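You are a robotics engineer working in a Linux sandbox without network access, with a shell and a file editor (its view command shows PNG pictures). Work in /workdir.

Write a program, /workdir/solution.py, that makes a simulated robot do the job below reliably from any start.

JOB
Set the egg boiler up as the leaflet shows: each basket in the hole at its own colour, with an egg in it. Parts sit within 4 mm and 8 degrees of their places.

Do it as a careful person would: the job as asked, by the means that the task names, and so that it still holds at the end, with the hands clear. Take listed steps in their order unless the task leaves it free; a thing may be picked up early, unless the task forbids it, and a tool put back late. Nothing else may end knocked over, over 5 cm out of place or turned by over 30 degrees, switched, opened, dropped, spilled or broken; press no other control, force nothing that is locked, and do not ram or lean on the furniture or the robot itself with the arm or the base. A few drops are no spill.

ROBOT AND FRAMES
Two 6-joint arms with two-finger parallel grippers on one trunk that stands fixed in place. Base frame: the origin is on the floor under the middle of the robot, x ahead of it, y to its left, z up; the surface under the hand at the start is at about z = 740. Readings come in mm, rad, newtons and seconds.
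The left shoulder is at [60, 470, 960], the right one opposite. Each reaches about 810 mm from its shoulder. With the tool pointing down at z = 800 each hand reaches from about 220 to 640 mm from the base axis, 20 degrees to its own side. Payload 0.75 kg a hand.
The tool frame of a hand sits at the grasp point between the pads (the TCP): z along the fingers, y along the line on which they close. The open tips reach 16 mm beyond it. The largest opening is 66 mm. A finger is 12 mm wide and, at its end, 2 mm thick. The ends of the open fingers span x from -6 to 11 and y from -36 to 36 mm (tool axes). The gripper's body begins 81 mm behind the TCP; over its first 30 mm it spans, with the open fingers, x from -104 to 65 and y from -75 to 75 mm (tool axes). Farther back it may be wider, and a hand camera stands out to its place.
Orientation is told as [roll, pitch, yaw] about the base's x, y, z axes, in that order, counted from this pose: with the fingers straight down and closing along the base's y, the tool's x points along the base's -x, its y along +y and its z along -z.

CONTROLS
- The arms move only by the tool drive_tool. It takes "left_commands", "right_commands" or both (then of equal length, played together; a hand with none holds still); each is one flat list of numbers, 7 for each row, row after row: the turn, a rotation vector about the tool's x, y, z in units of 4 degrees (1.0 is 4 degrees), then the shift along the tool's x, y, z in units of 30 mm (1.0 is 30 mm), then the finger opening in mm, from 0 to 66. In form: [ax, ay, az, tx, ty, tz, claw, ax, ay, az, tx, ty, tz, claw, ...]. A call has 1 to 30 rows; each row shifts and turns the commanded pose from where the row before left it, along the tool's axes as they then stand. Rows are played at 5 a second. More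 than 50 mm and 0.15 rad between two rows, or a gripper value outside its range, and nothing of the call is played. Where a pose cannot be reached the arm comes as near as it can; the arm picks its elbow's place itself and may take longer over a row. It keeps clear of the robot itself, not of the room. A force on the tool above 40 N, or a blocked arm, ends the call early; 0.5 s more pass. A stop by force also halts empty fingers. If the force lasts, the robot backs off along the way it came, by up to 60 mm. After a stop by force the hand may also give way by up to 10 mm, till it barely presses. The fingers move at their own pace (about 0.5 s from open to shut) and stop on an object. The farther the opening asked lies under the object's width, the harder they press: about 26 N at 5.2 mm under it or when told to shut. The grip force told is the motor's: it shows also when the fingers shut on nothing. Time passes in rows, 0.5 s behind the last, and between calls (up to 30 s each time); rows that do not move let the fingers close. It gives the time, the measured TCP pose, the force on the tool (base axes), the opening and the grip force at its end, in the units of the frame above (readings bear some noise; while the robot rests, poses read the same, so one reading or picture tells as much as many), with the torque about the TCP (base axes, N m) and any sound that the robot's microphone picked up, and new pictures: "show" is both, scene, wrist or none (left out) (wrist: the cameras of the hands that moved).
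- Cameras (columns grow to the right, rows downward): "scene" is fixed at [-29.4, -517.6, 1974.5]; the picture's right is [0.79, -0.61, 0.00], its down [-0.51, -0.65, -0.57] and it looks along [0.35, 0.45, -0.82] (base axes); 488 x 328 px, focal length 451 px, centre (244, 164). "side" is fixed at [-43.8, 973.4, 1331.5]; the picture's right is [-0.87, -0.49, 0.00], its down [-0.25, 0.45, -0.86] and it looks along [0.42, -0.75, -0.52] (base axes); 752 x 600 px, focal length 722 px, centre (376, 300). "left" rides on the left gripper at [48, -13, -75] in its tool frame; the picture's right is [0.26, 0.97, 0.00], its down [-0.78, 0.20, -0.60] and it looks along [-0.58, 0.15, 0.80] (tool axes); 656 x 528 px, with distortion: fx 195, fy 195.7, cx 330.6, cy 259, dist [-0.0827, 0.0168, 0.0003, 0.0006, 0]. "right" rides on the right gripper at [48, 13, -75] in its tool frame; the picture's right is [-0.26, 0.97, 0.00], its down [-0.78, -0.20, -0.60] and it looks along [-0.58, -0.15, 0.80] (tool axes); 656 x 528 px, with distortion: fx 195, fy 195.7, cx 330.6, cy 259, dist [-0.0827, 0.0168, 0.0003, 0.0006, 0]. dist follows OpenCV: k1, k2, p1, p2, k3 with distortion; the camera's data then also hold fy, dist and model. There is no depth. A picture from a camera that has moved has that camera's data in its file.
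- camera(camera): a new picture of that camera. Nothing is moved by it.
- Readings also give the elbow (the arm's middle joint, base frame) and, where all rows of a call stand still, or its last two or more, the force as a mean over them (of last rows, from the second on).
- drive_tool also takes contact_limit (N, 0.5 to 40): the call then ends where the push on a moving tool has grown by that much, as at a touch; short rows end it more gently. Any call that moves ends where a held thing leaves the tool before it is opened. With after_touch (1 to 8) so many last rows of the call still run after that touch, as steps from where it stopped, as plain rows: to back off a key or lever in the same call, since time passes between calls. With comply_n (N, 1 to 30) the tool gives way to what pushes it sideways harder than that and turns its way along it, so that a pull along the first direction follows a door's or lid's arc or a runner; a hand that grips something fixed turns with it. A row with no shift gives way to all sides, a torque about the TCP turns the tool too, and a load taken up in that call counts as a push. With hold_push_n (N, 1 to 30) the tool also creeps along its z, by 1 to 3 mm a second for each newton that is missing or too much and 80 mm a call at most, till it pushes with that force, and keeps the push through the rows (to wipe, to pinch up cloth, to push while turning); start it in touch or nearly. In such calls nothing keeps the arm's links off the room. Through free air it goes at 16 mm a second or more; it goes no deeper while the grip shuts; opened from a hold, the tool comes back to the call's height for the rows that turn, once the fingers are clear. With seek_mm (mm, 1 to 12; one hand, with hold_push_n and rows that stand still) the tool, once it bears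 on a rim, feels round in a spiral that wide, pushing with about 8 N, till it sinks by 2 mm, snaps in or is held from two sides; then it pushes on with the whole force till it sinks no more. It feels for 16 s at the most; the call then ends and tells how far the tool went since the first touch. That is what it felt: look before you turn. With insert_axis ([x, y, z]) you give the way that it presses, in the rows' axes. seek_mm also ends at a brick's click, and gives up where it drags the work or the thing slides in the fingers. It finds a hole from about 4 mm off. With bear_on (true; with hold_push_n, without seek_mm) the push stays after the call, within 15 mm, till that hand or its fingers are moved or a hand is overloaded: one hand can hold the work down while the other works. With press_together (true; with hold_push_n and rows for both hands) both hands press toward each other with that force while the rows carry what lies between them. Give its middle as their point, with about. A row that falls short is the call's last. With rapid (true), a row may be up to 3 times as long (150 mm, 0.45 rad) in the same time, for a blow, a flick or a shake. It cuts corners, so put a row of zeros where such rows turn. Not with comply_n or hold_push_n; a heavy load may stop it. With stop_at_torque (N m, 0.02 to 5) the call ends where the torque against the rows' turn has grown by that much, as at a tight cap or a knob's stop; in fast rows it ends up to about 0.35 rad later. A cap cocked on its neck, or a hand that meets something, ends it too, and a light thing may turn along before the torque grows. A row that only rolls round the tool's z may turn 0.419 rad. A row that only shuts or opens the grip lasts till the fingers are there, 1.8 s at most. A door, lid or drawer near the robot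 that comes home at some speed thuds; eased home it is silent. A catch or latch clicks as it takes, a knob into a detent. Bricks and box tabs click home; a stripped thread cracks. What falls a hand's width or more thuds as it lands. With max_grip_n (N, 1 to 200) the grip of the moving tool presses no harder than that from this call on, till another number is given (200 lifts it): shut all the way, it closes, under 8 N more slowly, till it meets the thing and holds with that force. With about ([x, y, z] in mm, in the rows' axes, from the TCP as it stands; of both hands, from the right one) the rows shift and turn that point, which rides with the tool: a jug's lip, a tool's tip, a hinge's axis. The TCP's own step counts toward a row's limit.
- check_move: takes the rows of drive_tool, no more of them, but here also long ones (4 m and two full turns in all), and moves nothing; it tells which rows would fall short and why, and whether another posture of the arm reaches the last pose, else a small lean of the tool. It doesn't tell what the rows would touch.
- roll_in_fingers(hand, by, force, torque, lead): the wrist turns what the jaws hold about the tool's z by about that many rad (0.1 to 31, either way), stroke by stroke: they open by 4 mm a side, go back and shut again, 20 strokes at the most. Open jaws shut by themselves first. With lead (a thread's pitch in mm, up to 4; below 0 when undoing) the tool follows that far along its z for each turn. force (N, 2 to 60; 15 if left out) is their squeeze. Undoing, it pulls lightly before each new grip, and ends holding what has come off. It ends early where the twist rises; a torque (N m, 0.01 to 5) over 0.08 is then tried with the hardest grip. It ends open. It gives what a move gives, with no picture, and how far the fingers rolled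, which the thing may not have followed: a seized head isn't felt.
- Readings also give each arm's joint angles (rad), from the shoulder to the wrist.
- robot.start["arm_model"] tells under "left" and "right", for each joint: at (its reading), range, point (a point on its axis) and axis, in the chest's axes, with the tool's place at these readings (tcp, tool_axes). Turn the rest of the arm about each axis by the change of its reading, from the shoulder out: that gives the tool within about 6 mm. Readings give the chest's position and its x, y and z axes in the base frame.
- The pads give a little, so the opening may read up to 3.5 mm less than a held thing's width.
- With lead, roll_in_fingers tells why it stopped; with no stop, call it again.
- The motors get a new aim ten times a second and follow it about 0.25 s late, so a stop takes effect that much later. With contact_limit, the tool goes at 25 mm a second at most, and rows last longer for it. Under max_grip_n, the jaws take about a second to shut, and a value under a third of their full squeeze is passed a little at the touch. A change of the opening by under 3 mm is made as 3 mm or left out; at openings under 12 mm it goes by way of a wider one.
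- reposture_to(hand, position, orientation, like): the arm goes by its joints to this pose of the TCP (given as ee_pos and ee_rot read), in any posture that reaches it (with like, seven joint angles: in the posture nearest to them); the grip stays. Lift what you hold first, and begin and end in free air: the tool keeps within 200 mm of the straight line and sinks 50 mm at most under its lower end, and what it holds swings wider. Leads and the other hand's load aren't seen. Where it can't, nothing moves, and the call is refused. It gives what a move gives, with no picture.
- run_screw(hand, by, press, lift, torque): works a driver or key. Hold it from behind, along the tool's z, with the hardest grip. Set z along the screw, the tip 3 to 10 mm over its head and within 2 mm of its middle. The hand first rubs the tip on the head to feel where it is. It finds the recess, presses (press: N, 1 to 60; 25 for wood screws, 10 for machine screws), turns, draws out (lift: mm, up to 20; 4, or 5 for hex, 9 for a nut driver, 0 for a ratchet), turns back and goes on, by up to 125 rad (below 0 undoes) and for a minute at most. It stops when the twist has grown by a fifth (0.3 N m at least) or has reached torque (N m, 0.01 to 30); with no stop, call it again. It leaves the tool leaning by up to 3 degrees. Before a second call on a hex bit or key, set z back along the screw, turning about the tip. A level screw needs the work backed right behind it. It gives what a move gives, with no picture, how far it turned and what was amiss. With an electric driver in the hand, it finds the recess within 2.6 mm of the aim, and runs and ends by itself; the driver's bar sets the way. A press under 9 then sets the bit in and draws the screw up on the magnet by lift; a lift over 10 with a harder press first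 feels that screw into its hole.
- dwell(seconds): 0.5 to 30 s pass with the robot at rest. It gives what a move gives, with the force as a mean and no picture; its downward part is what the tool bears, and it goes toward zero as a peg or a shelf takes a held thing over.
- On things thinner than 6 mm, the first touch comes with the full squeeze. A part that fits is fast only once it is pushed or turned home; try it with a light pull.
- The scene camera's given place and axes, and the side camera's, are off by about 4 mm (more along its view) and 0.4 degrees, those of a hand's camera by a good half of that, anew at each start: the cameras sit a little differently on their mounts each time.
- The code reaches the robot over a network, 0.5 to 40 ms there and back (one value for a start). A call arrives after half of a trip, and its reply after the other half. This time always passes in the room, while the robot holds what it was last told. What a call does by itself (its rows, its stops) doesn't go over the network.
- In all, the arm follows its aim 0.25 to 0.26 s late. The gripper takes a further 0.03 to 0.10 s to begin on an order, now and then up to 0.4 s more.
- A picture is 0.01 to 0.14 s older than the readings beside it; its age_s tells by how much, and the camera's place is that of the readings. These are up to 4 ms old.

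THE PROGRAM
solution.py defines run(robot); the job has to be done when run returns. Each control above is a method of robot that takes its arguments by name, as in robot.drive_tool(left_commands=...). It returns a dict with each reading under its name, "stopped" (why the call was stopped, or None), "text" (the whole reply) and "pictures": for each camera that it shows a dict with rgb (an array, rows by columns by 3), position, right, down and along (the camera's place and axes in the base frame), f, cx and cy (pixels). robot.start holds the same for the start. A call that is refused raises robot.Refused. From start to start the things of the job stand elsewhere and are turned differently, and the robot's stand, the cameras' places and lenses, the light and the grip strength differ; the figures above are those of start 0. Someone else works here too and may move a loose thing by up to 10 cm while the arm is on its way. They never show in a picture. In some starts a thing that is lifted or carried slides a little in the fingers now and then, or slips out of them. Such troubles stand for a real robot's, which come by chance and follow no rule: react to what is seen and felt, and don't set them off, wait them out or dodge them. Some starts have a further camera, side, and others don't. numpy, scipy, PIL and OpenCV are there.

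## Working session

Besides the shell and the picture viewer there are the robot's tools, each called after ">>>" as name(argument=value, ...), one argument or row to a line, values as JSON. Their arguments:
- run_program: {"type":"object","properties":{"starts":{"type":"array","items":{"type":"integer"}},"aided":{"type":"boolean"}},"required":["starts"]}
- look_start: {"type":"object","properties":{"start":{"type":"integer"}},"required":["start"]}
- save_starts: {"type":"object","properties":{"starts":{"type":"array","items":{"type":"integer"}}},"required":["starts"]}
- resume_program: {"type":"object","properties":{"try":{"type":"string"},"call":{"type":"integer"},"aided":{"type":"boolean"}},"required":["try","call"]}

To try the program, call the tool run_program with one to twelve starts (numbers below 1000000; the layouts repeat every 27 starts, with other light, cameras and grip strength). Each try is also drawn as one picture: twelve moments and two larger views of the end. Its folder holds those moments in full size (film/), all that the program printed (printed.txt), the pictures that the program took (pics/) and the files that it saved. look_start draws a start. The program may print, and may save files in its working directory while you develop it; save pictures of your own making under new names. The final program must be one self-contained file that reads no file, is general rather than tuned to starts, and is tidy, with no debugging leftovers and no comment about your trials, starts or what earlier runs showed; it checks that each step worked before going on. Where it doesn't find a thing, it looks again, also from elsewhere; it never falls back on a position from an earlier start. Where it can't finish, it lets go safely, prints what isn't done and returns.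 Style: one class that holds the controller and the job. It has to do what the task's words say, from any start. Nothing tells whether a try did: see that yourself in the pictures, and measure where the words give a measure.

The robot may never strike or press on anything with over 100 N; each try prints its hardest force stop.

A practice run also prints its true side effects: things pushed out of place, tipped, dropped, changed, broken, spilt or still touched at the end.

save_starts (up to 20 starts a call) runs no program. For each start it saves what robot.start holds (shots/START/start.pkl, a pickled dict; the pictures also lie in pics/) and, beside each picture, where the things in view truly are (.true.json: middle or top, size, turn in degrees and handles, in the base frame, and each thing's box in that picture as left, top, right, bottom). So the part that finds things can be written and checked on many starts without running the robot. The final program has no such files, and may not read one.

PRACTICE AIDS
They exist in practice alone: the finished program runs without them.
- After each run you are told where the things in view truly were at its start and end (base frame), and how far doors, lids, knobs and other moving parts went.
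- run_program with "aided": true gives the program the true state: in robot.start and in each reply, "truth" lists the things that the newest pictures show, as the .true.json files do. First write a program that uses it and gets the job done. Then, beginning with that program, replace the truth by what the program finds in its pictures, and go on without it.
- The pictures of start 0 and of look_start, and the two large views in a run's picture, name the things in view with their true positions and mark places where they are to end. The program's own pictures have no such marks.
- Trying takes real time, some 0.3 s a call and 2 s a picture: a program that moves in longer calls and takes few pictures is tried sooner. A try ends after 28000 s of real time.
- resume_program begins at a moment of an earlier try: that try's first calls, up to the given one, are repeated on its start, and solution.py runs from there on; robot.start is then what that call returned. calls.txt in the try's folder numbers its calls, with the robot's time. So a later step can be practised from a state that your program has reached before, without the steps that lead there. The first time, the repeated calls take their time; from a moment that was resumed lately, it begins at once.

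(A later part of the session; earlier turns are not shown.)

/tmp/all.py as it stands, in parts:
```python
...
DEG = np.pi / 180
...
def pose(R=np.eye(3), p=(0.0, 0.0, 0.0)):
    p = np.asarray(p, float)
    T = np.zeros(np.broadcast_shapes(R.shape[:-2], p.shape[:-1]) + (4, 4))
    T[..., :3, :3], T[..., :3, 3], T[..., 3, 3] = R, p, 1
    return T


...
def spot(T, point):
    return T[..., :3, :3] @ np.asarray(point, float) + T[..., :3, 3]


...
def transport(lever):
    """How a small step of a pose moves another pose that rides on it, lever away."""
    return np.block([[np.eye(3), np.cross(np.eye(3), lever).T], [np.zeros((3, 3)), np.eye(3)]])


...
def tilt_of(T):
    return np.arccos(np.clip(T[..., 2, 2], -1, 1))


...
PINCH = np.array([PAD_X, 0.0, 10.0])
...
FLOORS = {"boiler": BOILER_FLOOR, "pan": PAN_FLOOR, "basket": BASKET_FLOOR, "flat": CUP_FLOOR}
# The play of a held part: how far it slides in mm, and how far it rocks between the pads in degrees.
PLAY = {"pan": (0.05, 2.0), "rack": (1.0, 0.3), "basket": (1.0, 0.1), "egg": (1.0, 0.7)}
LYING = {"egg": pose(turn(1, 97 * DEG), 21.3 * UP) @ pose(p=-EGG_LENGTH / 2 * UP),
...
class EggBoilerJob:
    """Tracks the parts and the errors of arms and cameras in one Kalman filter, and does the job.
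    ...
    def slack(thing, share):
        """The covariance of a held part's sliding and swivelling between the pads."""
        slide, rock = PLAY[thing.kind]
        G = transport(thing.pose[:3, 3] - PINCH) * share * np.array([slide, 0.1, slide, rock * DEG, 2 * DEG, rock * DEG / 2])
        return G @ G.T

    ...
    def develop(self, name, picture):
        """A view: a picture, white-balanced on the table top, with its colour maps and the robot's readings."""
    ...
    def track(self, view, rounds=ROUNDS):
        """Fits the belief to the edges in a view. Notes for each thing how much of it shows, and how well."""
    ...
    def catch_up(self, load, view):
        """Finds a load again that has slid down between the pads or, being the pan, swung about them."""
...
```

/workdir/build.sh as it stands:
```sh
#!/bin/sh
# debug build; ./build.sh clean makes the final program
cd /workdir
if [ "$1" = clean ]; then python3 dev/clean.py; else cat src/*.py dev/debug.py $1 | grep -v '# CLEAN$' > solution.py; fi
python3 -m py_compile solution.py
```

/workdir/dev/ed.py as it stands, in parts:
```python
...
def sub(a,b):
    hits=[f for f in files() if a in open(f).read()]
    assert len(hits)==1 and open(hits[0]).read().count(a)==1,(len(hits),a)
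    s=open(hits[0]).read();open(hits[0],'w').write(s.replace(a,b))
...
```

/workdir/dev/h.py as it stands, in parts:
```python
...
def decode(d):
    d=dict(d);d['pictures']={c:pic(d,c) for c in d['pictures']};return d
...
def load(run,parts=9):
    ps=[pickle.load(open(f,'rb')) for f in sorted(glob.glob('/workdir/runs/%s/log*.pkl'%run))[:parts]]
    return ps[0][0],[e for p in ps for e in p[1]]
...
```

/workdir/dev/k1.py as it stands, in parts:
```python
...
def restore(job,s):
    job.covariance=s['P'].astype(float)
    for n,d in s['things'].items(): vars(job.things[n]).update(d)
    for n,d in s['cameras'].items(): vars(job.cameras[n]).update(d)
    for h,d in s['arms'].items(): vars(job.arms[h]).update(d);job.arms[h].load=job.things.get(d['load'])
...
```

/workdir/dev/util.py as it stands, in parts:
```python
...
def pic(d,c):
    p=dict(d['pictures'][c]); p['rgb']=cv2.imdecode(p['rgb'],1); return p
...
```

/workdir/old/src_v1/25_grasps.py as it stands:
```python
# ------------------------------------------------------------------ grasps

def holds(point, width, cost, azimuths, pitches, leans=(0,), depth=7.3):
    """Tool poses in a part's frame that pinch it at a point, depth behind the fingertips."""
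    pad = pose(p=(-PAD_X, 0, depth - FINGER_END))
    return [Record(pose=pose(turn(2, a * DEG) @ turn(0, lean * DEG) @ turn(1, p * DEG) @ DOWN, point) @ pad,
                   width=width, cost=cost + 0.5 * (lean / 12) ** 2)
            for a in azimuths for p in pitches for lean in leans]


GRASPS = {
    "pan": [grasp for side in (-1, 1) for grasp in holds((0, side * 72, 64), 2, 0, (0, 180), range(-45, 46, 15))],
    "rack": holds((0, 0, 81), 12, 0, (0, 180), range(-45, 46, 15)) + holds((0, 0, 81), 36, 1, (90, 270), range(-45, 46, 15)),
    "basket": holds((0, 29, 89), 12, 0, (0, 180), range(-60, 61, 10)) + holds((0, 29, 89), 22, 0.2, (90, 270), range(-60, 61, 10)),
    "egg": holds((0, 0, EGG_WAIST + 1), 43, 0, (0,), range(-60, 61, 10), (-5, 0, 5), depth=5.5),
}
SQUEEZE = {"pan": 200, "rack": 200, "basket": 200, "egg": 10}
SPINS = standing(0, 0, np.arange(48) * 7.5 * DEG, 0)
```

```bash
cd /workdir && cat src/70_plan.py src/80_job.py
```

```text
    # -------------------------------------------------------------- planning

    def obstacles(self, but=None):
        loose = [thing for thing in self.things.values() if thing is not but and thing.pose is not None and not thing.holder]
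        return [(PLATFORM, np.eye(4))] + [(body, thing.pose) for thing in loose for body in thing.shape.bulk]

    def bodies(self, hand):
        """The hand and what it holds."""
        load = self.arms[hand].load
        if load:
            return gripper(hand, self.width(hand)) + [(body, load.pose) for body in load.shape.bulk]
        return gripper(hand, self.arms[hand].opening)

    @staticmethod
    def station(base, poses, gap=7.0, rims=(-np.inf,)):
        """A place for a part: the poses that it may have there, in the frame of the thing base if there is one.

        There the fingers open by gap on each side. Their tips stay above one of the rims, and the part slides down the rest.
        """
        return Record(base=base, poses=np.repeat(poses, len(rims), 0), rims=np.tile(rims, len(poses)), gap=gap, onward=0.0)

    @staticmethod
    def frame_of(station):
        return station.base.pose if station.base else np.eye(4)

    def costs(self, hand, thing, station, grasps):
        """How awkward each grasp is (columns) for each pose at a station (rows)."""
        tools = station.poses[:, None] @ np.array([grasp.pose for grasp in grasps])
        slides = headroom(tools, station.rims[:, None])
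        tools = self.frame_of(station) @ shifted(tools, slides[..., None] * UP)
        lean = np.pi - tilt_of(tools)
        postures = self.posture(hand, tools)
        margin = joint_margin(postures)
        strain = np.exp(-np.abs(margin) / 0.12) + (12 * WEIGHT[thing.kind] * stretch_of(postures) if thing else 0)
        cost = np.where((margin > 0) & (lean < 63 * DEG), lean ** 2 + strain + np.maximum(tools[..., 2, 0] - 0.2, 0), np.inf)
        widths = np.array([grasp.width for grasp in grasps])
        for width in set(widths):
            for rise in (0, 20, 45):
                chosen = np.isfinite(cost) & (widths == width)
                gap = clearance(gripper(hand, width + 2 * station.gap), shifted(tools[chosen], rise * UP),
                                self.obstacles(thing), 12)
                cost[chosen] += np.where(gap > -3.5, np.exp(-gap / 3) * (2 if rise else 4), np.inf)
        return cost + SLIDE_COST * slides + [grasp.cost for grasp in grasps]

    def free_spots(self, thing, count=6):
        """Well spread places on the table where a part can be set down to be gripped anew."""
        grid = lattice(range(290, 600, 10), range(-300, 560, 10), TABLE + 10)
        room = np.min([distance_to(body, apply(inverse(T), grid)) for body, T in self.obstacles(thing)], 0)
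        room -= np.linalg.norm(thing.shape.corners[:, :2], axis=1).max()
        stretch = np.max([np.linalg.norm((grid - SHOULDER[hand])[:, :2], axis=1) for hand in HANDS], 0)
        merit = np.where(room > 10, np.minimum(room, 60) - 0.2 * np.maximum(stretch, 590), -np.inf)
        spots = []
        while len(spots) < count and np.isfinite(merit.max()):
            spots.append(grid[merit.argmax()])
            merit[np.linalg.norm(grid - spots[-1], axis=1) < 120] = -np.inf
        rests = [spins(24)]
        if thing.kind in LYING and tilt_of(self.where(thing)) > 30 * DEG:
            rests.append((spins(24)[:, None] @ LYING[thing.kind] @ spins(2 if thing.kind == "egg" else 1)).reshape(-1, 4, 4))
        bodies = [(body, np.eye(4)) for body in thing.shape.bulk]
        places = [standing(x, y) @ poses for x, y, _ in spots for poses in rests]
        places = [poses[clearance(bodies, poses, self.obstacles(thing), 8, floor=0) > 7] for poses in places]
        return [self.station(None, poses, 5.0) for poses in places if len(poses)]

    def route(self, thing, goal, grasps):
        """The cheapest way to the goal, by free spots if need be: first hand, first grasp, and the stations.

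        Grasps like those that have come to nothing cost more.
        """
        def table(station):
            return np.array([self.costs(hand, thing, station, grasps) for hand in HANDS])

        turns = spins(48 if thing.kind == "egg" else 1)
        source = self.station(None, self.where(thing) @ turns)
        picks, rest = table(source), table(goal).min(1, keepdims=True)
        tools = source.poses[:, None] @ np.array([grasp.pose for grasp in grasps])
        for failed in thing.grips:
            picks += 2.5 * np.exp(5 * ((tools * failed)[..., :3, :3].sum((2, 3)) - 3))
        spots = self.free_spots(thing)
        for station, cost in [(station, table(station)) for station in spots] * 3:
            onward = (cost + rest).min((0, 2)) + REGRIP_COST
            if thing.kind == "egg" and tilt_of(station.poses[0]) < DEG:
                onward[:] = onward.min()
            rest = np.minimum(rest, (cost + onward[:, None]).min(1, keepdims=True))
            station.onward = np.minimum(onward, 100)
        h, i, j = np.unravel_index((picks + rest).argmin(), picks.shape)
        return Record(cost=(picks + rest).min(), hand=HANDS[h], spin=turns[i], grasp=grasps[j].pose,
                      width=grasps[j].width, gap=source.gap, stations=[goal, *spots])

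    def destination(self, thing, stations):
        """The best station, pose and rim for a part as it sits in the hand; failing all, where it came from."""
        grasp = Record(pose=inverse(thing.pose), width=self.width(thing.holder), cost=0)
        options = [(1000, self.station(None, thing.source[None]), thing.source, -np.inf)]
        for station in stations:
            costs = self.costs(thing.holder, thing, station, [grasp])[:, 0] + station.onward
            options += [(cost, station, T, rim) for cost, T, rim in zip(costs, station.poses, station.rims)]
        return min(options, key=lambda option: option[0])

    def corridor(self, hand, T):
        """Offsets from the tool pose T that lead up into free air with the most room."""
        bodies, obstacles = self.bodies(hand), self.obstacles()
        sideways = np.vstack([np.zeros(3), ring(1.5, 0, n=8), ring(3, 0, n=8)])
        offsets = [np.zeros(3)]
        while offsets[-1][2] < 140:
            options = offsets[-1] + 12 * UP + sideways
            gaps = clearance(bodies, shifted(T, options), obstacles, 14)
            best = (np.minimum(gaps, 6) - 0.25 * np.linalg.norm(sideways, axis=1)).argmax()
            offsets.append(options[best])
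            if gaps[best] >= 14 and offsets[-1][2] > 40:
                break
        return np.array(offsets)

    def passage(self, hand, goal):
        """Postures that take the arm to the goal posture clear of everything."""
        start = self.arms[hand].goal
        bodies, obstacles = self.bodies(hand), self.obstacles()
        ends = self.tool(hand, np.array([start, goal]))
        inward = unit((SHOULDER[hand] - ends[:, :3, 3]) * [1, 1, 0])
        at_ends = clearance(bodies, ends, obstacles, 25) - 1
        best = None
        for rise, pull in sorted(((rise, pull) for rise in range(0, 260, 20) for pull in (0, 70, 140)), key=sum):
            lifts = np.maximum(ends[:, 2, 3].min() + rise - ends[:, 2, 3], 0)
            vias = [self.near_posture(hand, shifted(T, lift * UP + pull * way), q, elbow=0.72)
                    for T, lift, way, q in zip(ends, lifts, inward, (start, goal))]
            path = paced(hand, [start, *vias, goal], 32)
            tools = self.tool(hand, path)
            away = np.linalg.norm(tools[:, None, :2, 3] - ends[:, :2, 3], axis=2)
            spare = (clearance(bodies, tools, obstacles, 25) - np.minimum((at_ends + 0.2 * away).min(1), 25)).min()
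            if best is None or spare > best[0]:
                best = spare, path
            if spare >= 0:
                break
        return best[1]
    # -------------------------------------------------------------- handling

    def watch(self, hand, thing, strictly=True):
        """Takes a picture with a hand, and makes sure that its load and a thing are still where they were."""
        if self.arms[hand].load and self.width(hand) < SHUT:
            raise RuntimeError("the hand is empty")
        self.look(hand)
        if thing and thing.shown > 14:
            least = 0.62 if thing.kind == "egg" and not self.seated(thing) else POOR_MATCH
            least -= 0.07 * self.tries["searches", thing.name]
            thing.missed = thing.match < (least if strictly else min(least, NO_MATCH))
            if thing.missed:
                raise RuntimeError(f"{thing.name} does not show as expected")

    def approach(self, hand, target, watched, sink=0.0):
        """Brings the tool from above to the pose target(), which follows the watched thing from picture to picture.

        It goes up to sink deeper, and ends early where it bears on something. Tells how high above the target it is.
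        """
        arm, planned = self.arms[hand], target()
        way = self.corridor(hand, planned)

        def above(height):
            return shifted(target(), [*(np.interp(height, way[:, 2], way[:, k]) for k in (0, 1)), height])

        def offset():
            return spot(self.tool(hand) - target(), self.tip(hand))

        def check(thing, strictly=False):
            self.watch(hand, thing, strictly)
            shift, twist = np.linalg.norm(difference(target(), planned).reshape(2, 3), axis=1)
            if shift > 15 or twist > 12 * DEG:
                raise RuntimeError("the place has changed")
            return offset()[2]

        if np.linalg.norm(offset()) < 10:
            self.glide(hand, [above(4 if arm.load is self.things["rack"] else 9)], 5)
        else:
            self.travel(hand, self.near_posture(hand, shifted(planned, way[-1]), self.posture(hand, planned)))
        if arm.load:
            self.tries["insertions", arm.load.name] += 1
            self.loosen(arm.load, self.slack(arm.load, 1))
        elif not self.seated(watched):
            self.jostle(watched, doubt(3, 0, 0, 4))
        pictured, pressed, easy = check(watched, strictly=True), 0.0, arm.trim[:2]
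        for _ in range(20):
            height = offset()[2]
            if height < 1 - sink or pressed > BEARING:
                break
            if height > CLOSE_ABOVE + 6:
                step = (height - CLOSE_ABOVE) / np.ceil((height - CLOSE_ABOVE) / 30)
                self.glide(hand, [above(height - share * step) for share in (0.1, 0.5, 1)])
            else:
                step = min(6, height + sink)
                strained = np.linalg.norm(arm.trim[:2] - easy) > STRAIN
                self.inch(hand, shifted(self.tool(hand), -step * UP) if strained else above(height - step))
            if height > CLOSE_ABOVE - 6:
                easy = arm.trim[:2]
            lag = offset()[2] - (height - step)
            pressed = pressed + lag if lag > 0.5 * step else min(lag, -arm.trim[2])
            if 4 < offset()[2] < pictured - 9:
                pictured = check(watched)
        check(None if arm.load else watched)
        self.note("bottom", offset(), pressed, arm.trim[:3], self.reading[hand + "_ft_force"])
        arm.trim[2] += max(pressed, 0)
        return offset()[2]

    def withdraw(self, hand):
        """Takes the tool up into free air."""
        here = self.tool(hand)
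        way = self.corridor(hand, here)
        for offset in (way[1] / 2, way[1], way[2]):
            self.inch(hand, shifted(here, offset))
        self.glide(hand, shifted(here, way[3:]), 14)

    def seize(self, thing, route):
        """Grips a part as the route tells. At an egg in a cup, the fingertips stay above the cup's rim."""
        hand, arm = route.hand, self.arms[route.hand]
        opening = arm.opening = min(66.0, route.width + 2 * route.gap)
        thing.pose = thing.pose @ route.spin

        def target():
            T, floor = thing.pose @ route.grasp, self.floor_under(thing, thing.pose[None, :3, 3])[0]
            in_cup = thing.kind == "egg" and floor > TABLE + 2
            return shifted(T, in_cup * min(headroom(T, floor + 24.5), 6) * UP)

        height = self.approach(hand, target, thing)
        thing.grips.append(self.tool(hand))
        if height > 5:
            thing.missed = True
            raise RuntimeError("the fingers met something")
        if height < -4:
            self.inch(hand, target())
        for _ in range(3):
            self.grip(hand, 0, max_grip_n=SQUEEZE[thing.kind])
            if self.width(hand) < route.width + 1 or self.tool(hand)[2, 3] > target()[2, 3] + 2:
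                break
            self.grip(hand, opening)
            self.inch(hand, shifted(self.tool(hand), 4 * UP))
        pad = pose(p=self.tip(hand))
        off = difference(inverse(self.tool(hand)) @ thing.pose @ route.grasp @ pad, pad)
        self.note("width", self.width(hand), self.reading[hand + "_grasp_force"], off / [1, 1, 1, DEG, DEG, DEG])
        if not max(min(route.width, 2 * EGG_RADIUS) - 7, SHUT) < self.width(hand) < route.width + 3:
            self.grip(hand, opening)
            thing.missed = True
            raise RuntimeError("the grip missed")
        thing.source, self.tries["insertions", thing.name] = thing.pose, 0
        self.believe(thing, nudged(pad, off * [1, 0, 1, 0, 1, 0]) @ inverse(route.grasp @ pad), doubt(0.5, 0.3, 0.4, 0.4))
        thing.holder, arm.load = hand, thing
        self.look(hand)

    def detach(self, hand, T):
        """Believes a hand's load to be out of the hand, at about the pose T."""
        thing = self.arms[hand].load
        thing.holder = self.arms[hand].load = None
        thing.vague = tilt_of(T) > 5 * DEG
        self.believe(thing, T, doubt(1.5, 0.3, 0.4, 80 / thing.shape.half.max()))
        return thing

    def release(self, hand, T, gap):
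        """Lets go of the load at the pose T, gets clear of it and sees how it stands."""
        held = self.width(hand)
        for jammed in range(3):
            if jammed:
                self.grip(hand, 0)
                self.inch(hand, shifted(self.tool(hand), 5 * UP))
            self.grip(hand, max(held + 2 * gap + 1, 12.5))
            if self.width(hand) > held + gap:
                break
        thing = self.detach(hand, T)
        thing.grips.clear()
        self.look(hand)
        self.withdraw(hand)
        self.jostle(thing, doubt(1, 0, 0, 50 / thing.shape.half.max()))
        self.watch(hand, thing)
        self.note("released", thing.name, thing.pose[:3, 3], self.misfit(thing) / [1, 1, DEG, DEG], thing.match)

    def lift(self, thing):
        self.withdraw(thing.holder)
        self.loosen(thing, self.slack(thing, 1.5))
        self.watch(thing.holder, None)

    def place(self, thing, stations):
        """Sets a held part down at the best of the stations."""
        hand = thing.holder
        cost, station, seat, rim = self.destination(thing, stations)
        self.note("place", cost, station.base and station.base.name, seat[:3, 3], "slide", headroom(seat @ inverse(thing.pose), rim))

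        def target():
            T = seat @ inverse(thing.pose)
            return self.frame_of(station) @ shifted(T, headroom(T, rim) * UP)

        if self.approach(hand, target, station.base, SINK[thing.kind]) > LEEWAY[thing.kind] * (1 if station.base else 2):
            raise RuntimeError("it does not go in")
        self.release(hand, self.frame_of(station) @ seat, station.gap)

    def recover(self):
        """After a setback: notes a load that is gone, and takes the hands up into free air."""
        for hand, arm in self.arms.items():
            if arm.load and (self.width(hand) < SHUT or "left the tool" in str(self.reading["stopped"])):
                T = self.where(arm.load)
                self.detach(hand, standing(*T[:2, 3], yaw_of(T))).lost = True
        for hand in HANDS:
            if clearance(self.bodies(hand), self.tool(hand)[None], self.obstacles(), 14)[0] < 14:
                self.withdraw(hand)

    # -------------------------------------------------------------- the job

    def seat_for(self, thing, base):
        """The station at which a part belongs in the one that takes it."""
        if thing.kind == "egg":
            return self.station(base, shifted(spins(48), BASKET_FLOOR * UP), gap=2.5, rims=(28, 32, 36, 41, 46))
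        if thing.kind != "basket" or self.seated(thing):
            return self.station(self.things["boiler"], HOMES[thing.name], gap=5.0, rims=(72,))
        poses = inverse(base.pose) @ self.homes(thing)
        hole = np.round(poses[0, :2, 3] / (HOLE_X, HOLE_Y)) * (HOLE_X, HOLE_Y)
        poses[0, :2, 3] = np.clip(poses[0, :2, 3], hole - 0.7, hole + 0.7)
        return self.station(base, poses, 5.0)

    def may(self, effort, thing):
        return self.tries[effort, thing.name] < LIMITS[effort]

    def steps(self):
        """What belongs in what, in the leaflet's order."""
        boiler, pan, rack, *baskets = (self.things[name] for name in ("boiler", "pan", "rack", *SEATS))
        steps = [(pan, boiler), (rack, pan)] + [(basket, rack) for basket in baskets]
        laid = {basket.name: egg for basket in baskets for egg in self.contents(basket)}
        spare = [egg for egg in self.things.values() if egg.kind == "egg" and not any(egg is other for other in laid.values())]
        spare.sort(key=lambda egg: (egg.lost, not egg.holder, self.tries["moves", egg.name] // 3,
                                    egg.lost or np.linalg.norm(egg.pose[:3, 3] - SHOULDER["left"])))
        for basket in sorted(baskets, key=lambda basket: SEATS[basket.name][0] == 0):
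            steps.append((laid.get(basket.name) or spare.pop(0), basket))
        return steps

    def next_step(self):
        """The step of a part that is in a hand, else the first one that is still to do and can be tried, if any."""
        steps = self.steps()
        for thing, base in steps:
            if thing.holder:
                return thing, base
        for thing, base in steps:
            if self.seated(thing):
                due = not self.seated(thing, NEAT.get(thing.kind, SEATED)) and self.tries["touch-ups", thing.name] < 2
            else:
                due = not thing.lost and self.ready(base) and self.may("moves", thing)
            if due and not self.contents(thing):
                return thing, base
        for thing, base in steps:
            if self.seated(thing) and not self.seated(thing, FINAL.get(thing.kind, SEATED)) and self.may("touch-ups", thing):
                return thing, base
        return None

    def ready(self, base):
        return not base.lost if base.kind == "boiler" else self.seated(base)

    def advance(self, thing, base):
        """Moves a part to its seat or to a free spot on the way there, or sets it straight in its seat."""
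        if thing.holder and not (self.may("moves", thing) and self.may("insertions", thing) and self.ready(base)):
            self.place(thing, self.free_spots(thing))
            base.vague = True
            return
        touch_up = self.seated(thing)
        self.tries["touch-ups" if touch_up else "moves", thing.name] += 1
        seat = self.seat_for(thing, base)
        route = self.route(thing, seat, GRASPS[thing.kind])
        if route.cost > AWKWARD and thing.kind in MAKESHIFTS:
            route = self.route(thing, seat, GRASPS[thing.kind] + MAKESHIFTS[thing.kind])
        self.note("route", thing.name, base.name, route.hand, route.cost, route.width, self.misfit(thing) / [1, 1, DEG, DEG])
        if not thing.holder:
            if not np.isfinite(route.cost):
                self.tries["moves", thing.name] += 2
                thing.vague = True
                raise RuntimeError("there is no way to move it")
            self.seize(thing, route)
            if not touch_up:
                self.lift(thing)
        return self.place(thing, route.stations[:1] if touch_up else route.stations)

    def review(self):
        """Looks the boiler over from several sides, and each egg that does not seem upright from close by."""
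        views = self.circle(spot(self.things["boiler"].pose, 60 * UP), 110)
        for egg in self.known("egg"):
            fit = self.fit(egg, egg.pose, ADRIFT, views)
            self.note("review", egg.name, tilt_of(fit.pose) / DEG, fit.shown, fit.match)
            if self.seated(egg) and (tilt_of(fit.pose) > 6 * DEG or fit.match < GOOD_MATCH):
                self.inspect(egg)

    def work(self):
        """Does the steps as they are seen to be needed, until a last look shows none."""
        reviewed = False
        while True:
            for thing in self.things.values():
                needed = thing.pose is not None or thing.kind not in ("flat", "leaflet")
                due = (thing.lost or thing.missed) and (reviewed or not thing.gone)
                if needed and due and not thing.holder and self.may("searches", thing):
                    self.seek(thing)
            step = self.next_step()
            vague = [thing for thing in step or () if thing.vague and not (thing.holder or thing.lost)]
            if vague:
                self.inspect(vague[0])
            elif step:
                self.advance(*step)
            elif reviewed or self.things["boiler"].lost:
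                return
            else:
                self.review()
            reviewed = not step

    def prepare(self):
        for hand in HANDS:
            self.anchor(hand)
            self.calibrate(hand)
        self.survey(LOOKOUTS[0])

    def finish(self):
        """Sets down what is still held and takes the hands away."""
        for hand, arm in self.arms.items():
            if arm.load:
                self.place(arm.load, self.free_spots(arm.load))
            self.park(hand)

    def persist(self, stage, attempts):
        """Does a stage of the job, and takes it up again after each setback."""
        for _ in range(attempts):
            try:
                self.recover()
                return stage()
            except (RuntimeError, ValueError, self.robot.Refused) as setback:
                self.note("SETBACK", setback)
                if isinstance(setback, ValueError): self.note("CRASH", __import__("traceback").format_exc())  # DEBUG
                print(f"Setback: {setback}")  # CLEAN

    def run(self):
        self.persist(self.prepare, 3)
        self.persist(self.work, 60)
        self.persist(self.finish, 5)
        for thing, base in self.steps():
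            if thing.missed or not self.seated(thing, ASKED):
                print(f"Not done: {thing.name} is not in its place in {base.name}.")
```

```bash
cd /workdir && cat dev/sw2.py dev/h.py dev/debug.py dev/ed.py; ls runs/019_start166
```

```text
from h import *
from k1 import restore
import re
np.set_printoptions(precision=1)
for st in (166,163,173,164,170):
    run='019_start%d'%st;f,L=load(run);job=EggBoilerJob(Record(start=decode(f)))
    for l in open('/workdir/runs/%s/notes.txt'%run):
        if ' slid egg' not in l: continue
        k=int(l[1:].split()[0]);d=np.array(l.split('[')[2].strip(']\n').split(),float)
        if np.linalg.norm(d[3:])<4: continue
        e=L[k-1];h=e['args']['camera']
        if st==166 and h=='right': continue
        restore(job,e['before']);job.reading=[x for x in L[:k] if x['call']!='camera'][-1]['reply'];v=job.develop(h,pic(e['reply'],h));t=job.arms[h].load
        x=min([t for t in e['reply']['truth'] if t['name']=='brown egg'],key=lambda x:np.linalg.norm(x['centre']-v.tools[h][:3,3]))
        out=[]
        for P in (job.slack(t,.7),doubt(4,4,.2,.2),job.slack(t,4)+doubt(1,0,0,0)):
            F=job.fit(t,t.pose,P,[v]);out.append('%.2f/%.2f t%.0f'%(F.match,F.closeness,tilt_of(v.tools[h]@F.pose)/DEG)+str(spot(F.pose-t.pose,(0,0,28))))
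        sight=unit(spot(t.pose,(0,0,28))-job.cameras[h].pose[:3,3])
        print(st,k,'true t',x['tilt'],'sight %.0f'%(np.arccos(-sight@t.pose[:3,2])/DEG),*out)
import sys,glob,time,pickle,os,json
sys.path.insert(0,'/workdir/dev')
_src=''.join(open(f).read() for f in sorted(glob.glob('/workdir/src/*.py'))+['/workdir/dev/debug.py'])
open('/tmp/all.py','w').write(_src)
exec(compile(_src,'/tmp/all.py','exec'))
from util import loadlog,pic,tile,save,camT,plane
np.set_printoptions(precision=2,suppress=True,linewidth=200)
exec(open('/workdir/dev/truth.py').read())
def decode(d):
    d=dict(d);d['pictures']={c:pic(d,c) for c in d['pictures']};return d
def draw(view,sc=2):
    im=cv2.resize(np.clip(view.tone**2-4,0,255).astype(np.uint8),None,fx=sc,fy=sc,interpolation=cv2.INTER_CUBIC)
    if hasattr(view,'edges'):
        for u,q in zip(view.edges.pixels,view.found): cv2.circle(im,tuple(int(x) for x in (u+.5)*sc),1 if sc>1 else 0,(0,255,255) if q>.5 else (255,0,255),-1)
    return im
def load(run,parts=9):
    ps=[pickle.load(open(f,'rb')) for f in sorted(glob.glob('/workdir/runs/%s/log*.pkl'%run))[:parts]]
    return ps[0][0],[e for p in ps for e in p[1]]
def jq(r,h): return np.delete(r[h+'_joint angles'],2)*JOINT_SIGN[h]
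def aims_of(e,h):
    rows=np.reshape(e['args'][h+'_commands'],(-1,7));T=forward(h,e['aim'][h]);out=[T]
    for r in rows[::-1]:
        T=T@inverse(pose(Rotation.from_rotvec(r[:3]*4*DEG).as_matrix(),r[3:6]*30));out.append(T)
    return backward(h,np.array(out[::-1]))
    def note(self, *a):
        np.set_printoptions(precision=1, suppress=True, linewidth=220)
        print("[%d %.0f]" % (len(getattr(self.robot, "log", [])), self.reading["clock"]), *[("%.2f" % x if isinstance(x, float) else str(x).replace("\n", "")) for x in a], file=getattr(self.robot, "notes", None), flush=True)

    def note_hop(self, hand, T):
        tip = self.tip(hand)
        self.note("hop", hand[0], "z%.0f" % spot(T, tip)[2], "err", spot(self.tool(hand), tip) - spot(T, tip), difference(self.tool(hand), T)[3:] / DEG, "trim", self.arms[hand].trim[:3])

    def note_view(self, view):
        self.note("look", view.name, " ".join("%s:%d/%.2f" % (t.name.replace(" ", "")[:4], t.shown, t.match) for t in self.known() if t.shown > 3))
        if hasattr(self.robot, "log") and hasattr(view, "edges"):
            e = self.robot.log[-1]
            e["edges"] = (view.edges.pixels.astype(np.float32), view.found.astype(np.float16))
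            e["belief"] = {t.name: self.where(t) for t in self.known()}
            e["eye"] = view.camera
            e["tools"] = {h: self.tool(h) for h in HANDS}

    def snapshot(self):
        return dict(P=self.covariance.astype(np.float32), tries=dict(self.tries),
                    arms={h: {k: (v.name if k == "load" and v else np.copy(v) if isinstance(v, np.ndarray) else v) for k, v in vars(a).items()} for h, a in self.arms.items()},
                    cameras={n: dict(vars(c)) for n, c in self.cameras.items()},
                    things={n: {k: v for k, v in vars(t).items() if k != "shape"} for n, t in self.things.items()})


class Recorder:
    def __init__(self, robot):
        self.inner, self.start, self.Refused, self.log = robot, dict(robot.start), robot.Refused, []
        self.resumed = not self.start.get("pictures")
        if self.resumed:
            self.start["pictures"] = {n: robot.camera(camera=n)["pictures"][n] for n in ("scene", "left", "right")}
        self.first = self.pack(robot.start)
        self.notes = open("notes.txt", "w")

    def pack(self, r):
        d = dict(r)
        d["pictures"] = {c: {k: (cv2.imencode(".jpg", v, [cv2.IMWRITE_JPEG_QUALITY, 96, cv2.IMWRITE_JPEG_SAMPLING_FACTOR, cv2.IMWRITE_JPEG_SAMPLING_FACTOR_444])[1] if k == "rgb" else v) for k, v in p.items()} for c, p in r.get("pictures", {}).items()}
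        return d

    def __getattr__(self, name):
        def call(**kw):
            if len(self.log) > 1400: raise KeyboardInterrupt
            entry = dict(call=name, args=kw, goal={h: a.goal for h, a in self.job.arms.items()}, aim={h: a.aim for h, a in self.job.arms.items()})
            if name == "camera":
                entry["before"] = self.job.snapshot()
            self.log.append(entry)
            try:
                r = getattr(self.inner, name)(**kw)
            except self.Refused as e:
                entry["refused"] = str(e)
                self.job.note("REFUSED", e)
                raise
            entry["reply"] = self.pack(r)
            for k in r:
                if "sound" in k or "heard" in k: self.job.note("SOUND", k, r[k])
            return r
        return call


def run(robot):
    import pickle, traceback
    rec = Recorder(robot)
    rec.job = EggBoilerJob(rec)
    try:
        main(rec.job)
    except (Exception, KeyboardInterrupt):
        print(traceback.format_exc()[-200:])
        rec.job.note("CRASH", traceback.format_exc())
    for k in range(0, len(rec.log), 250):
        pickle.dump((rec.first if k == 0 else None, rec.log[k:k + 250]), open("log%d.pkl" % (k // 250), "wb"))


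def main(job):
    if job.robot.resumed:
        for n in ("pan", "rack", *SEATS): job.tries["moves", n] = 1
    job.run()

import glob,re
def files(): return sorted(glob.glob('/workdir/src/*.py'))+['/workdir/dev/debug.py']
def sub(a,b):
    hits=[f for f in files() if a in open(f).read()]
    assert len(hits)==1 and open(hits[0]).read().count(a)==1,(len(hits),a)
    s=open(hits[0]).read();open(hits[0],'w').write(s.replace(a,b))
def method(name,new):
    """replace a method (or top-level function) by new text; empty deletes"""
    for f in files():
        s=open(f).read()
        m=re.search(r'^(    @staticmethod\n)?    def %s\(.*?(?=^    def |^    @|^    # -----|^\S|\Z)'%name,s,re.S|re.M)
        if m:
            tail='\n' if m.group(0).endswith('\n\n') else ''
            open(f,'w').write(s[:m.start()]+(new.strip('\n')+'\n'+tail if new else '')+s[m.end():]);return
    raise KeyError(name)
calls.txt
film
film.png
log0.pkl
log1.pkl
log2.pkl
log3.pkl
log4.pkl
log5.pkl
notes.txt
printed.txt
solution.py
```

```bash
cd /workdir && cat src/10_geometry.py | head -170
```

```text
"""Sets up the egg boiler: pan, rack, six baskets at their colours, an egg in each.

Lengths are in mm and angles in rad. A pose is a 4 x 4 matrix; the frame of a part
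has its origin in the middle of its foot and z up.
"""
from collections import Counter
from types import SimpleNamespace as Record

import cv2
import numpy as np
from scipy.linalg import block_diag
from scipy.spatial import ConvexHull
from scipy.spatial.transform import Rotation

TABLE = 740.0
UP = np.array([0.0, 0.0, 1.0])
DOWN = np.diag([-1.0, 1.0, -1.0])
DEG = np.pi / 180

HANDS = ("left", "right")
SHOULDER = {"left": np.array([60.0, 470.0, 960.0]), "right": np.array([60.0, -470.0, 960.0])}
JOINT_SIGN = {"left": np.array([-1.0, 1, 1, -1, 1, -1]), "right": np.ones(6)}
UPPER_ARM, FOREARM, HAND = np.array([59.55, 0.0, 300.0]), 300.0, 199.75
JOINT_LOW = np.array([-2.0, -1.2, 0.46, -1.75, 0.22, -2.93])
JOINT_HIGH = np.array([2.0, 1.21, 2.9, 1.75, 2.10, 2.93])


# ------------------------------------------------------------------ poses and kinematics

def unit(v):
    return v / np.maximum(np.linalg.norm(v, axis=-1, keepdims=True), 1e-9)


def ramp(value, low, high):
    return np.clip((value - low) / (high - low), 0, 1)


def turn(axis, angle):
    """Rotation matrices about the x, y or z axis (0, 1, 2), for one angle or many."""
    angle = np.asarray(angle, float)
    i, j = (axis + 1) % 3, (axis + 2) % 3
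    R = np.zeros(angle.shape + (3, 3))
    R[..., axis, axis] = 1
    R[..., i, i] = R[..., j, j] = np.cos(angle)
    R[..., j, i] = np.sin(angle)
    R[..., i, j] = -np.sin(angle)
    return R


def pose(R=np.eye(3), p=(0.0, 0.0, 0.0)):
    p = np.asarray(p, float)
    T = np.zeros(np.broadcast_shapes(R.shape[:-2], p.shape[:-1]) + (4, 4))
    T[..., :3, :3], T[..., :3, 3], T[..., 3, 3] = R, p, 1
    return T


def standing(x, y, yaw=0.0, z=TABLE):
    return pose(turn(2, yaw), np.stack(np.broadcast_arrays(x, y, z), -1))


def inverse(T):
    R = np.swapaxes(T[..., :3, :3], -1, -2)
    return pose(R, -(R @ T[..., :3, 3:])[..., 0])


def apply(T, points):
    return points @ np.swapaxes(T[..., :3, :3], -1, -2) + T[..., None, :3, 3]


def spot(T, point):
    return T[..., :3, :3] @ np.asarray(point, float) + T[..., :3, 3]


def shifted(T, offset):
    return pose(T[..., :3, :3], T[..., :3, 3] + offset)


def nudged(T, step):
    """T shifted by step[:3] and turned about its own origin by step[3:], in its parent's axes."""
    return pose(Rotation.from_rotvec(step[3:]).as_matrix() @ T[:3, :3], T[:3, 3] + step[:3])


def difference(A, B):
    """The step that nudges B into A."""
    return np.r_[A[:3, 3] - B[:3, 3], Rotation.from_matrix(A[:3, :3] @ B[:3, :3].T).as_rotvec()]


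def transport(lever):
    """How a small step of a pose moves another pose that rides on it, lever away."""
    return np.block([[np.eye(3), np.cross(np.eye(3), lever).T], [np.zeros((3, 3)), np.eye(3)]])


def yaw_of(T):
    return np.arctan2(T[1, 0] - T[0, 1], T[0, 0] + T[1, 1])


def tilt_of(T):
    return np.arccos(np.clip(T[..., 2, 2], -1, 1))


def lattice(*axes):
    return np.stack(np.meshgrid(*axes, indexing="ij"), -1).reshape(-1, len(axes)).astype(float)


def arm_chain(hand, q):
    """Tool pose, joint axes and points on these axes, for one posture or many."""
    waist = turn(2, q[..., 0])
    fore = waist @ turn(1, q[..., 1] + q[..., 2])
    rolled = fore @ turn(2, q[..., 3])
    tool = rolled @ turn(1, q[..., 4]) @ turn(2, q[..., 5])
    elbow = SHOULDER[hand] + waist @ turn(1, q[..., 1]) @ UPPER_ARM
    wrist = elbow + FOREARM * fore[..., 2]
    shoulder = np.broadcast_to(SHOULDER[hand], elbow.shape)
    axes = np.stack([waist[..., 2], waist[..., 1], waist[..., 1], fore[..., 2], rolled[..., 1], tool[..., 2]], -2)
    points = np.stack([shoulder, shoulder, elbow, wrist, wrist, wrist], -2)
    return pose(tool, wrist + HAND * tool[..., 2]), axes, points


def forward(hand, q):
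    return arm_chain(hand, q)[0]


def backward(hand, T):
    """Elbow-up joint angles for one tool pose or many; beyond reach the arm is straight."""
    w = T[..., :3, 3] - HAND * T[..., :3, 2] - SHOULDER[hand]
    length, kink = np.linalg.norm(UPPER_ARM), np.arctan2(UPPER_ARM[0], UPPER_ARM[2])
    bend = np.arccos(np.clip(((w * w).sum(-1) - length ** 2 - FOREARM ** 2) / (2 * length * FOREARM), -1, 1))
    waist = np.arctan2(w[..., 1], w[..., 0])
    lift = (np.arctan2(np.hypot(w[..., 0], w[..., 1]), w[..., 2])
            - np.arctan2(FOREARM * np.sin(bend), length + FOREARM * np.cos(bend)))
    M = np.swapaxes(turn(2, waist) @ turn(1, lift + bend), -1, -2) @ T[..., :3, :3]
    return np.stack([waist, lift - kink, bend + kink, np.arctan2(M[..., 1, 2], M[..., 0, 2]),
                     tilt_of(M), np.arctan2(M[..., 2, 1], -M[..., 2, 0])], -1)


def joint_margin(q):
    return np.minimum(q - JOINT_LOW, JOINT_HIGH - q).min(-1)


def stretch_of(q):
    """How nearly the arm is straight, from 0 to 1."""
    return ramp(q[..., 2], 0.75, 0.45)


def paced(hand, postures, stride):
    """Postures along a polyline, one a row and at most stride apart; closer at its ends and at full stretch."""
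    postures = np.array(postures)
    fine = np.concatenate([np.linspace(a, b, 12) for a, b in zip(postures, postures[1:])])
    tools = forward(hand, fine)
    moves = inverse(tools[:-1]) @ tools[1:]
    effort = np.max([np.linalg.norm(moves[:, :3, 3], axis=1), 230 * Rotation.from_matrix(moves[:, :3, :3]).magnitude(),
                     200 * np.abs(np.diff(fine, axis=0)).max(1)], 0)
    done = np.r_[0, np.cumsum(effort * (1 + 1.5 * stretch_of(fine[1:])) + 1e-9)]
    count = int(done[-1] / stride + min(2.0, done[-1] / 4)) + 1
    speeds = np.minimum(np.minimum(np.arange(1, count + 1), np.arange(count, 0, -1)), 3)
    marks = done[-1] * np.cumsum(speeds) / speeds.sum()
    return np.stack([np.interp(marks, done, angles) for angles in fine.T], -1)
```

```bash
cd /workdir && export OMP_NUM_THREADS=1 OPENBLAS_NUM_THREADS=1 && cat > /tmp/e.py <<'EOF'
import sys; sys.path.insert(0,'/workdir/dev')
from ed import *
sub('''# The play of a held part: how far it slides in mm, and how far it rocks between the pads in degrees.
PLAY = {"pan": (0.05, 2.0), "rack": (1.0, 0.3), "basket": (1.0, 0.1), "egg": (1.0, 0.7)}''',
'''# The play of a held part between the pads: how far it slides in mm, and how far it rocks and swivels in degrees.
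PLAY = {"pan": (0.05, 2.0, 2.0), "rack": (1.0, 0.3, 2.0), "basket": (1.0, 0.1, 2.0), "egg": (1.0, 0.2, 0.3)}''')
sub('''        slide, rock = PLAY[thing.kind]
        G = transport(thing.pose[:3, 3] - PINCH) * share * np.array([slide, 0.1, slide, rock * DEG, 2 * DEG, rock * DEG / 2])''',
'''        slide, rock, swivel = np.multiply(PLAY[thing.kind], (1, DEG, DEG))
        G = transport(thing.pose[:3, 3] - PINCH) * share * np.array([slide, 0.1, slide, rock, swivel, rock / 2])''')
EOF
python3 /tmp/e.py; cat > dev/sw3.py <<'EOF'
from h import *
from k1 import restore
np.set_printoptions(precision=1)
for st in (166,163,173,164,170):
    run='019_start%d'%st;f,L=load(run);job=EggBoilerJob(Record(start=decode(f)))
    job.note=lambda *a:None
    for l in open('/workdir/runs/%s/notes.txt'%run):
        if ' slid egg' not in l: continue
        k=int(l[1:].split()[0]);d=np.array(l.split('[')[2].strip(']\n').split(),float)
        if np.linalg.norm(d[3:])<4: continue
        e=L[k-1];h=e['args']['camera']
        if st==166 and h=='right': continue
        restore(job,e['before']);job.reading=[x for x in L[:k] if x['call']!='camera'][-1]['reply'];v=job.develop(h,pic(e['reply'],h));t=job.arms[h].load
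        x=min([t for t in e['reply']['truth'] if t['name']=='brown egg'],key=lambda x:np.linalg.norm(x['centre']-v.tools[h][:3,3]))
        T0=t.pose; job.catch_up(t,v); T1=t.pose; job.track(v)
        print(st,k,'true t',x['tilt'],'tilt %.1f %.1f %.1f'%tuple(tilt_of(v.tools[h]@T)/DEG for T in (T0,T1,t.pose)),spot(t.pose-T0,(0,0,28)),'err',spot(v.tools[h]@t.pose,(0,0,28.5))-x['centre'],'m%.2f'%t.match)
EOF
cd dev && python3 sw3.py
```

```text
166 783 true t 4 tilt 1.4 1.4 1.6 [ 0.  -0.  -0.1] err [-0.8 -1.7  1. ] m0.59
166 789 true t 16 tilt 3.2 3.2 3.7 [0.2 0.2 0.2] err [-1.  -5.4 -1.3] m0.62
166 940 true t 1 tilt 0.2 0.8 0.8 [-1.  -0.5  0.2] err [-3.3 -0.4  1.2] m0.63
166 985 true t 4 tilt 0.8 0.8 1.6 [-0.8 -0.1  2.8] err [-0.5 -3.9 -1.8] m0.75
166 1095 true t 1 tilt 0.5 0.5 0.4 [ 0.  -0.4  0.1] err [-3.2  0.6 -0.1] m0.58
166 1113 true t 11 tilt 0.5 0.5 1.0 [ 0.1 -0.  -0.2] err [-1.4  1.4 -1. ] m0.33
166 1163 true t 4 tilt 1.0 0.7 0.8 [-1.1 -0.8  1.9] err [ 0.1 -4.3  1. ] m0.73
166 1191 true t 18 tilt 0.5 0.5 0.4 [-0.  0. -0.] err [-1.4 -2.3 -0.6] m0.26
166 1254 true t 97 tilt 96.1 97.2 97.2 [ 0.4  0.8 -0.2] err [ 1.8 -3.1 -0.3] m0.81
166 1349 true t 5 tilt 2.5 2.5 1.4 [-0.7 -0.1  3.2] err [ 0.9 -4.2 -1. ] m0.72
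166 1361 true t 13 tilt 1.1 1.1 0.9 [-0.1 -0.   0.2] err [ 1.4 -6.3 -0.5] m0.45
166 1376 true t 20 tilt 0.2 0.7 0.7 [-0.   1.2 -2. ] err [ 1.5 -4.   0.5] m0.65
163 538 true t 3 tilt 0.3 0.3 0.7 [-0.  -0.  -0.1] err [1.  4.1 0.2] m0.61
163 774 true t 0 tilt 0.6 0.6 2.8 [-0.  -0.  -0.3] err [1.6 3.1 0.8] m0.70
163 788 true t 4 tilt 1.3 1.3 1.2 [ 0.  -0.  -0.1] err [ 1.4  2.5 -0.2] m0.64
163 965 true t 0 tilt 11.7 11.7 11.8 [ 0.5 -0.2  0.1] err [-1.8  1.7  3.5] m0.65
163 970 true t 0 tilt 4.6 3.0 3.0 [-2.7  0.9  2. ] err [-0.9  2.   0.9] m0.67
173 863 true t 2 tilt 1.1 1.1 1.0 [ 0. -0.  0.] err [-1.  -4.9  0.7] m0.68
164 375 true t 0 tilt 0.3 5.4 5.5 [ 1.2  0.7 -0. ] err [ 0.2 -3.   0.9] m0.82
164 563 true t 1 tilt 0.5 0.5 3.9 [ 0.3 -0.  -0.1] err [-1.1 -1.5  0.2] m0.77
170 717 true t 2 tilt 1.1 3.1 3.1 [ 2.  -0.4 -1.6] err [ 2.7 -5.8  2.7] m0.73
```

```bash
cd /workdir && sed -i 's/"egg": (1.0, 0.2, 0.3)}/"egg": (1.0, 0.15, 0.2)}/' src/25_grasps.py && ./build.sh && grep -n "^\[1[56][0-9] " runs/019_start172/notes.txt | cut -c1-170 | tail -12; sed -n 160,168p runs/019_start172/calls.txt | cut -c1-150
```

```text
275:[158 222] slid yellow 0.74 0.78 0.37 0.49 [-0.9  0.8 -0.1 -0.9 -1.8  0.2]
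276:[158 222] look left yell:81/0.78 blue:62/0.78 egg1:5/0.85 egg3:12/0.75 egg4:15/0.71 egg5:42/0.72 egg6:30/0.80 flat:161/0.78
277:[159 224] hop l z746 err [-0.4  1.  -3.5] [0.3 0.1 0. ] trim [-1.2 -0.3 -0.8]
278:[160 225] hop l z752 err [ 0.1  0.2 -1.9] [0.2 0.1 0.1] trim [-1.1 -0.6  2.8]
279:[161 226] hop l z764 err [ 0.2  0.5 -2.9] [0.3 0.1 0.1] trim [-1.3 -0.4  4.4]
280:[163 228] look left yell:81/0.80 blue:76/0.79 egg3:20/0.84 egg4:22/0.80 egg5:37/0.74 egg6:31/0.84 flat:176/0.78
281:[163 228] place 0.45 rack [  0.1 -33.4  -0.6] slide 0.00
282:[164 232] STOP clock: 232.4left_ee_pos: [523.9, 98.1, 982.4]left_ee_rot: [-0.049, -0.513, -0.262]left_ft_force: [2.7, -4.0, 1.4]left_torque: [0.06, 0.13, -0.01]left_g
283:[164 232] SETBACK stopped in row 15 (left hand): the held thing left the tool; the commanded pose is now the measured one
284:[164 232] seek yellow True 81.10 0.80
285:[166 237] look scene boil:92/0.71 pan:28/0.73 rack:50/0.69 red:13/0.85 gree:24/0.84 purp:19/0.85 egg4:7/0.81 egg5:5/0.40 flat:4/0.73 whit:18/0.84
286:[167 237] look side boil:165/0.81 pan:75/0.67 rack:54/0.65 red:29/0.81 gree:50/0.50 blue:72/0.69 purp:60/0.79 egg1:20/0.80 egg2:21/0.84 egg3:18/0.84 egg4:21/0.83 egg5
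160 225.1 s drive_tool
161 226.4 s drive_tool
162 228.0 s drive_tool
163 228.0 s camera
164 232.4 s drive_tool
165 236.6 s drive_tool
166 236.6 s camera
167 236.7 s camera
168 240.4 s drive_tool
```

>>> resume_program(
  try="019_start172",
  call=164,
  aided=true,
)

```text
start 172: the program ran to its end; ended at 1176 s after 714 calls; force stops 0; side effects: none; picture: runs/021_start172/film.png
truly, at the start (base frame, mm): egg boiler middle [477.0, 181.0, 774.0], turned -96.0 degrees; water pan middle [557.0, 532.0, 775.0], turned 83.0 degrees; basket rack middle [322.0, 502.0, 786.0], turned -110.0 degrees; egg basket middle [315.0, 89.0, 791.0], turned -95.0 degrees; egg basket middle [347.0, -127.0, 791.0], turned -150.0 degrees; egg basket middle [270.0, 310.0, 791.0], turned -156.0 degrees; egg basket middle [295.0, -252.0, 791.0], turned -144.0 degrees; egg basket middle [307.0, 192.0, 791.0], turned 73.0 degrees; egg basket middle [313.0, -9.0, 791.0], turned 82.0 degrees; brown egg middle [460.0, -15.0, 772.0], turned -94.0 degrees; brown egg middle [522.0, -84.0, 772.0], turned -39.0 degrees; brown egg middle [451.0, -256.0, 768.0], turned -99.0 degrees; brown egg middle [593.0, -33.0, 768.0], turned 41.0 degrees; brown egg middle [624.0, -126.0, 768.0], turned -10.0 degrees; brown egg middle [534.0, -265.0, 768.0], turned 78.0 degrees; egg flat middle [489.0, -83.0, 749.0], turned -94.0 degrees
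truly, at the end (base frame, mm): egg boiler middle [477.0, 181.0, 774.0], turned -96.0 degrees; water pan middle [477.0, 179.0, 795.0], turned 84.0 degrees; basket rack middle [477.0, 180.0, 810.0], turned -96.0 degrees; egg basket middle [522.0, 239.0, 815.0], turned -95.0 degrees; egg basket middle [581.0, 51.0, 767.0], turned -46.0 degrees; egg basket middle [510.0, 112.0, 815.0], turned -96.0 degrees; egg basket middle [444.0, 247.0, 815.0], turned 84.0 degrees; egg basket middle [438.0, 184.0, 815.0], turned 84.0 degrees; egg basket middle [433.0, 122.0, 815.0], turned 85.0 degrees; brown egg middle [517.0, 241.0, 796.0], turned -39.0 degrees; brown egg middle [506.0, 112.0, 796.0], turned -68.0 degrees; brown egg middle [293.0, -15.0, 768.0], turned -65.0 degrees; brown egg middle [449.0, 246.0, 796.0], turned 88.0 degrees; brown egg middle [438.0, 121.0, 796.0], turned 31.0 degrees; brown egg middle [442.0, 184.0, 796.0], turned -55.0 degrees
Not done: yellow is not in its place in rack.
Not done: egg 1 is not in its place in yellow.
```

```bash
cd /workdir && grep -n "yellow\|SETBACK" runs/021_start172/notes.txt | grep -v guess | cut -c1-170 | head -70
```

```text
87:[27 269] found yellow [552.8  27.1 740. ] -157.76 0.35 29.58 0.58
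160:[29 272] seek yellow False 0.00 0.00
175:[36 316] found yellow [541.5  10.5 763.8] -58.94 81.22 91.29 0.81
176:[36 316] route yellow rack left inf 12 [165.7   0.6  81.6  35.7]
177:[36 316] SETBACK there is no way to move it
189:[42 334] found yellow [541.9  11.2 763.7] -59.34 81.40 96.63 0.78
190:[42 334] route yellow rack left inf 12 [165.3   0.3  81.2  36.3]
191:[42 334] SETBACK there is no way to move it
203:[48 350] found yellow [541.5   9.9 763.4] -57.91 81.62 93.01 0.78
204:[48 350] route yellow rack left inf 12 [165.6   0.3  81.4  36.2]
205:[48 350] SETBACK there is no way to move it
217:[54 367] found yellow [541.9  10.4 763.6] -60.48 81.88 95.25 0.76
218:[54 367] route yellow rack left inf 12 [165.7   0.2  81.4  34.9]
219:[54 367] SETBACK there is no way to move it
```

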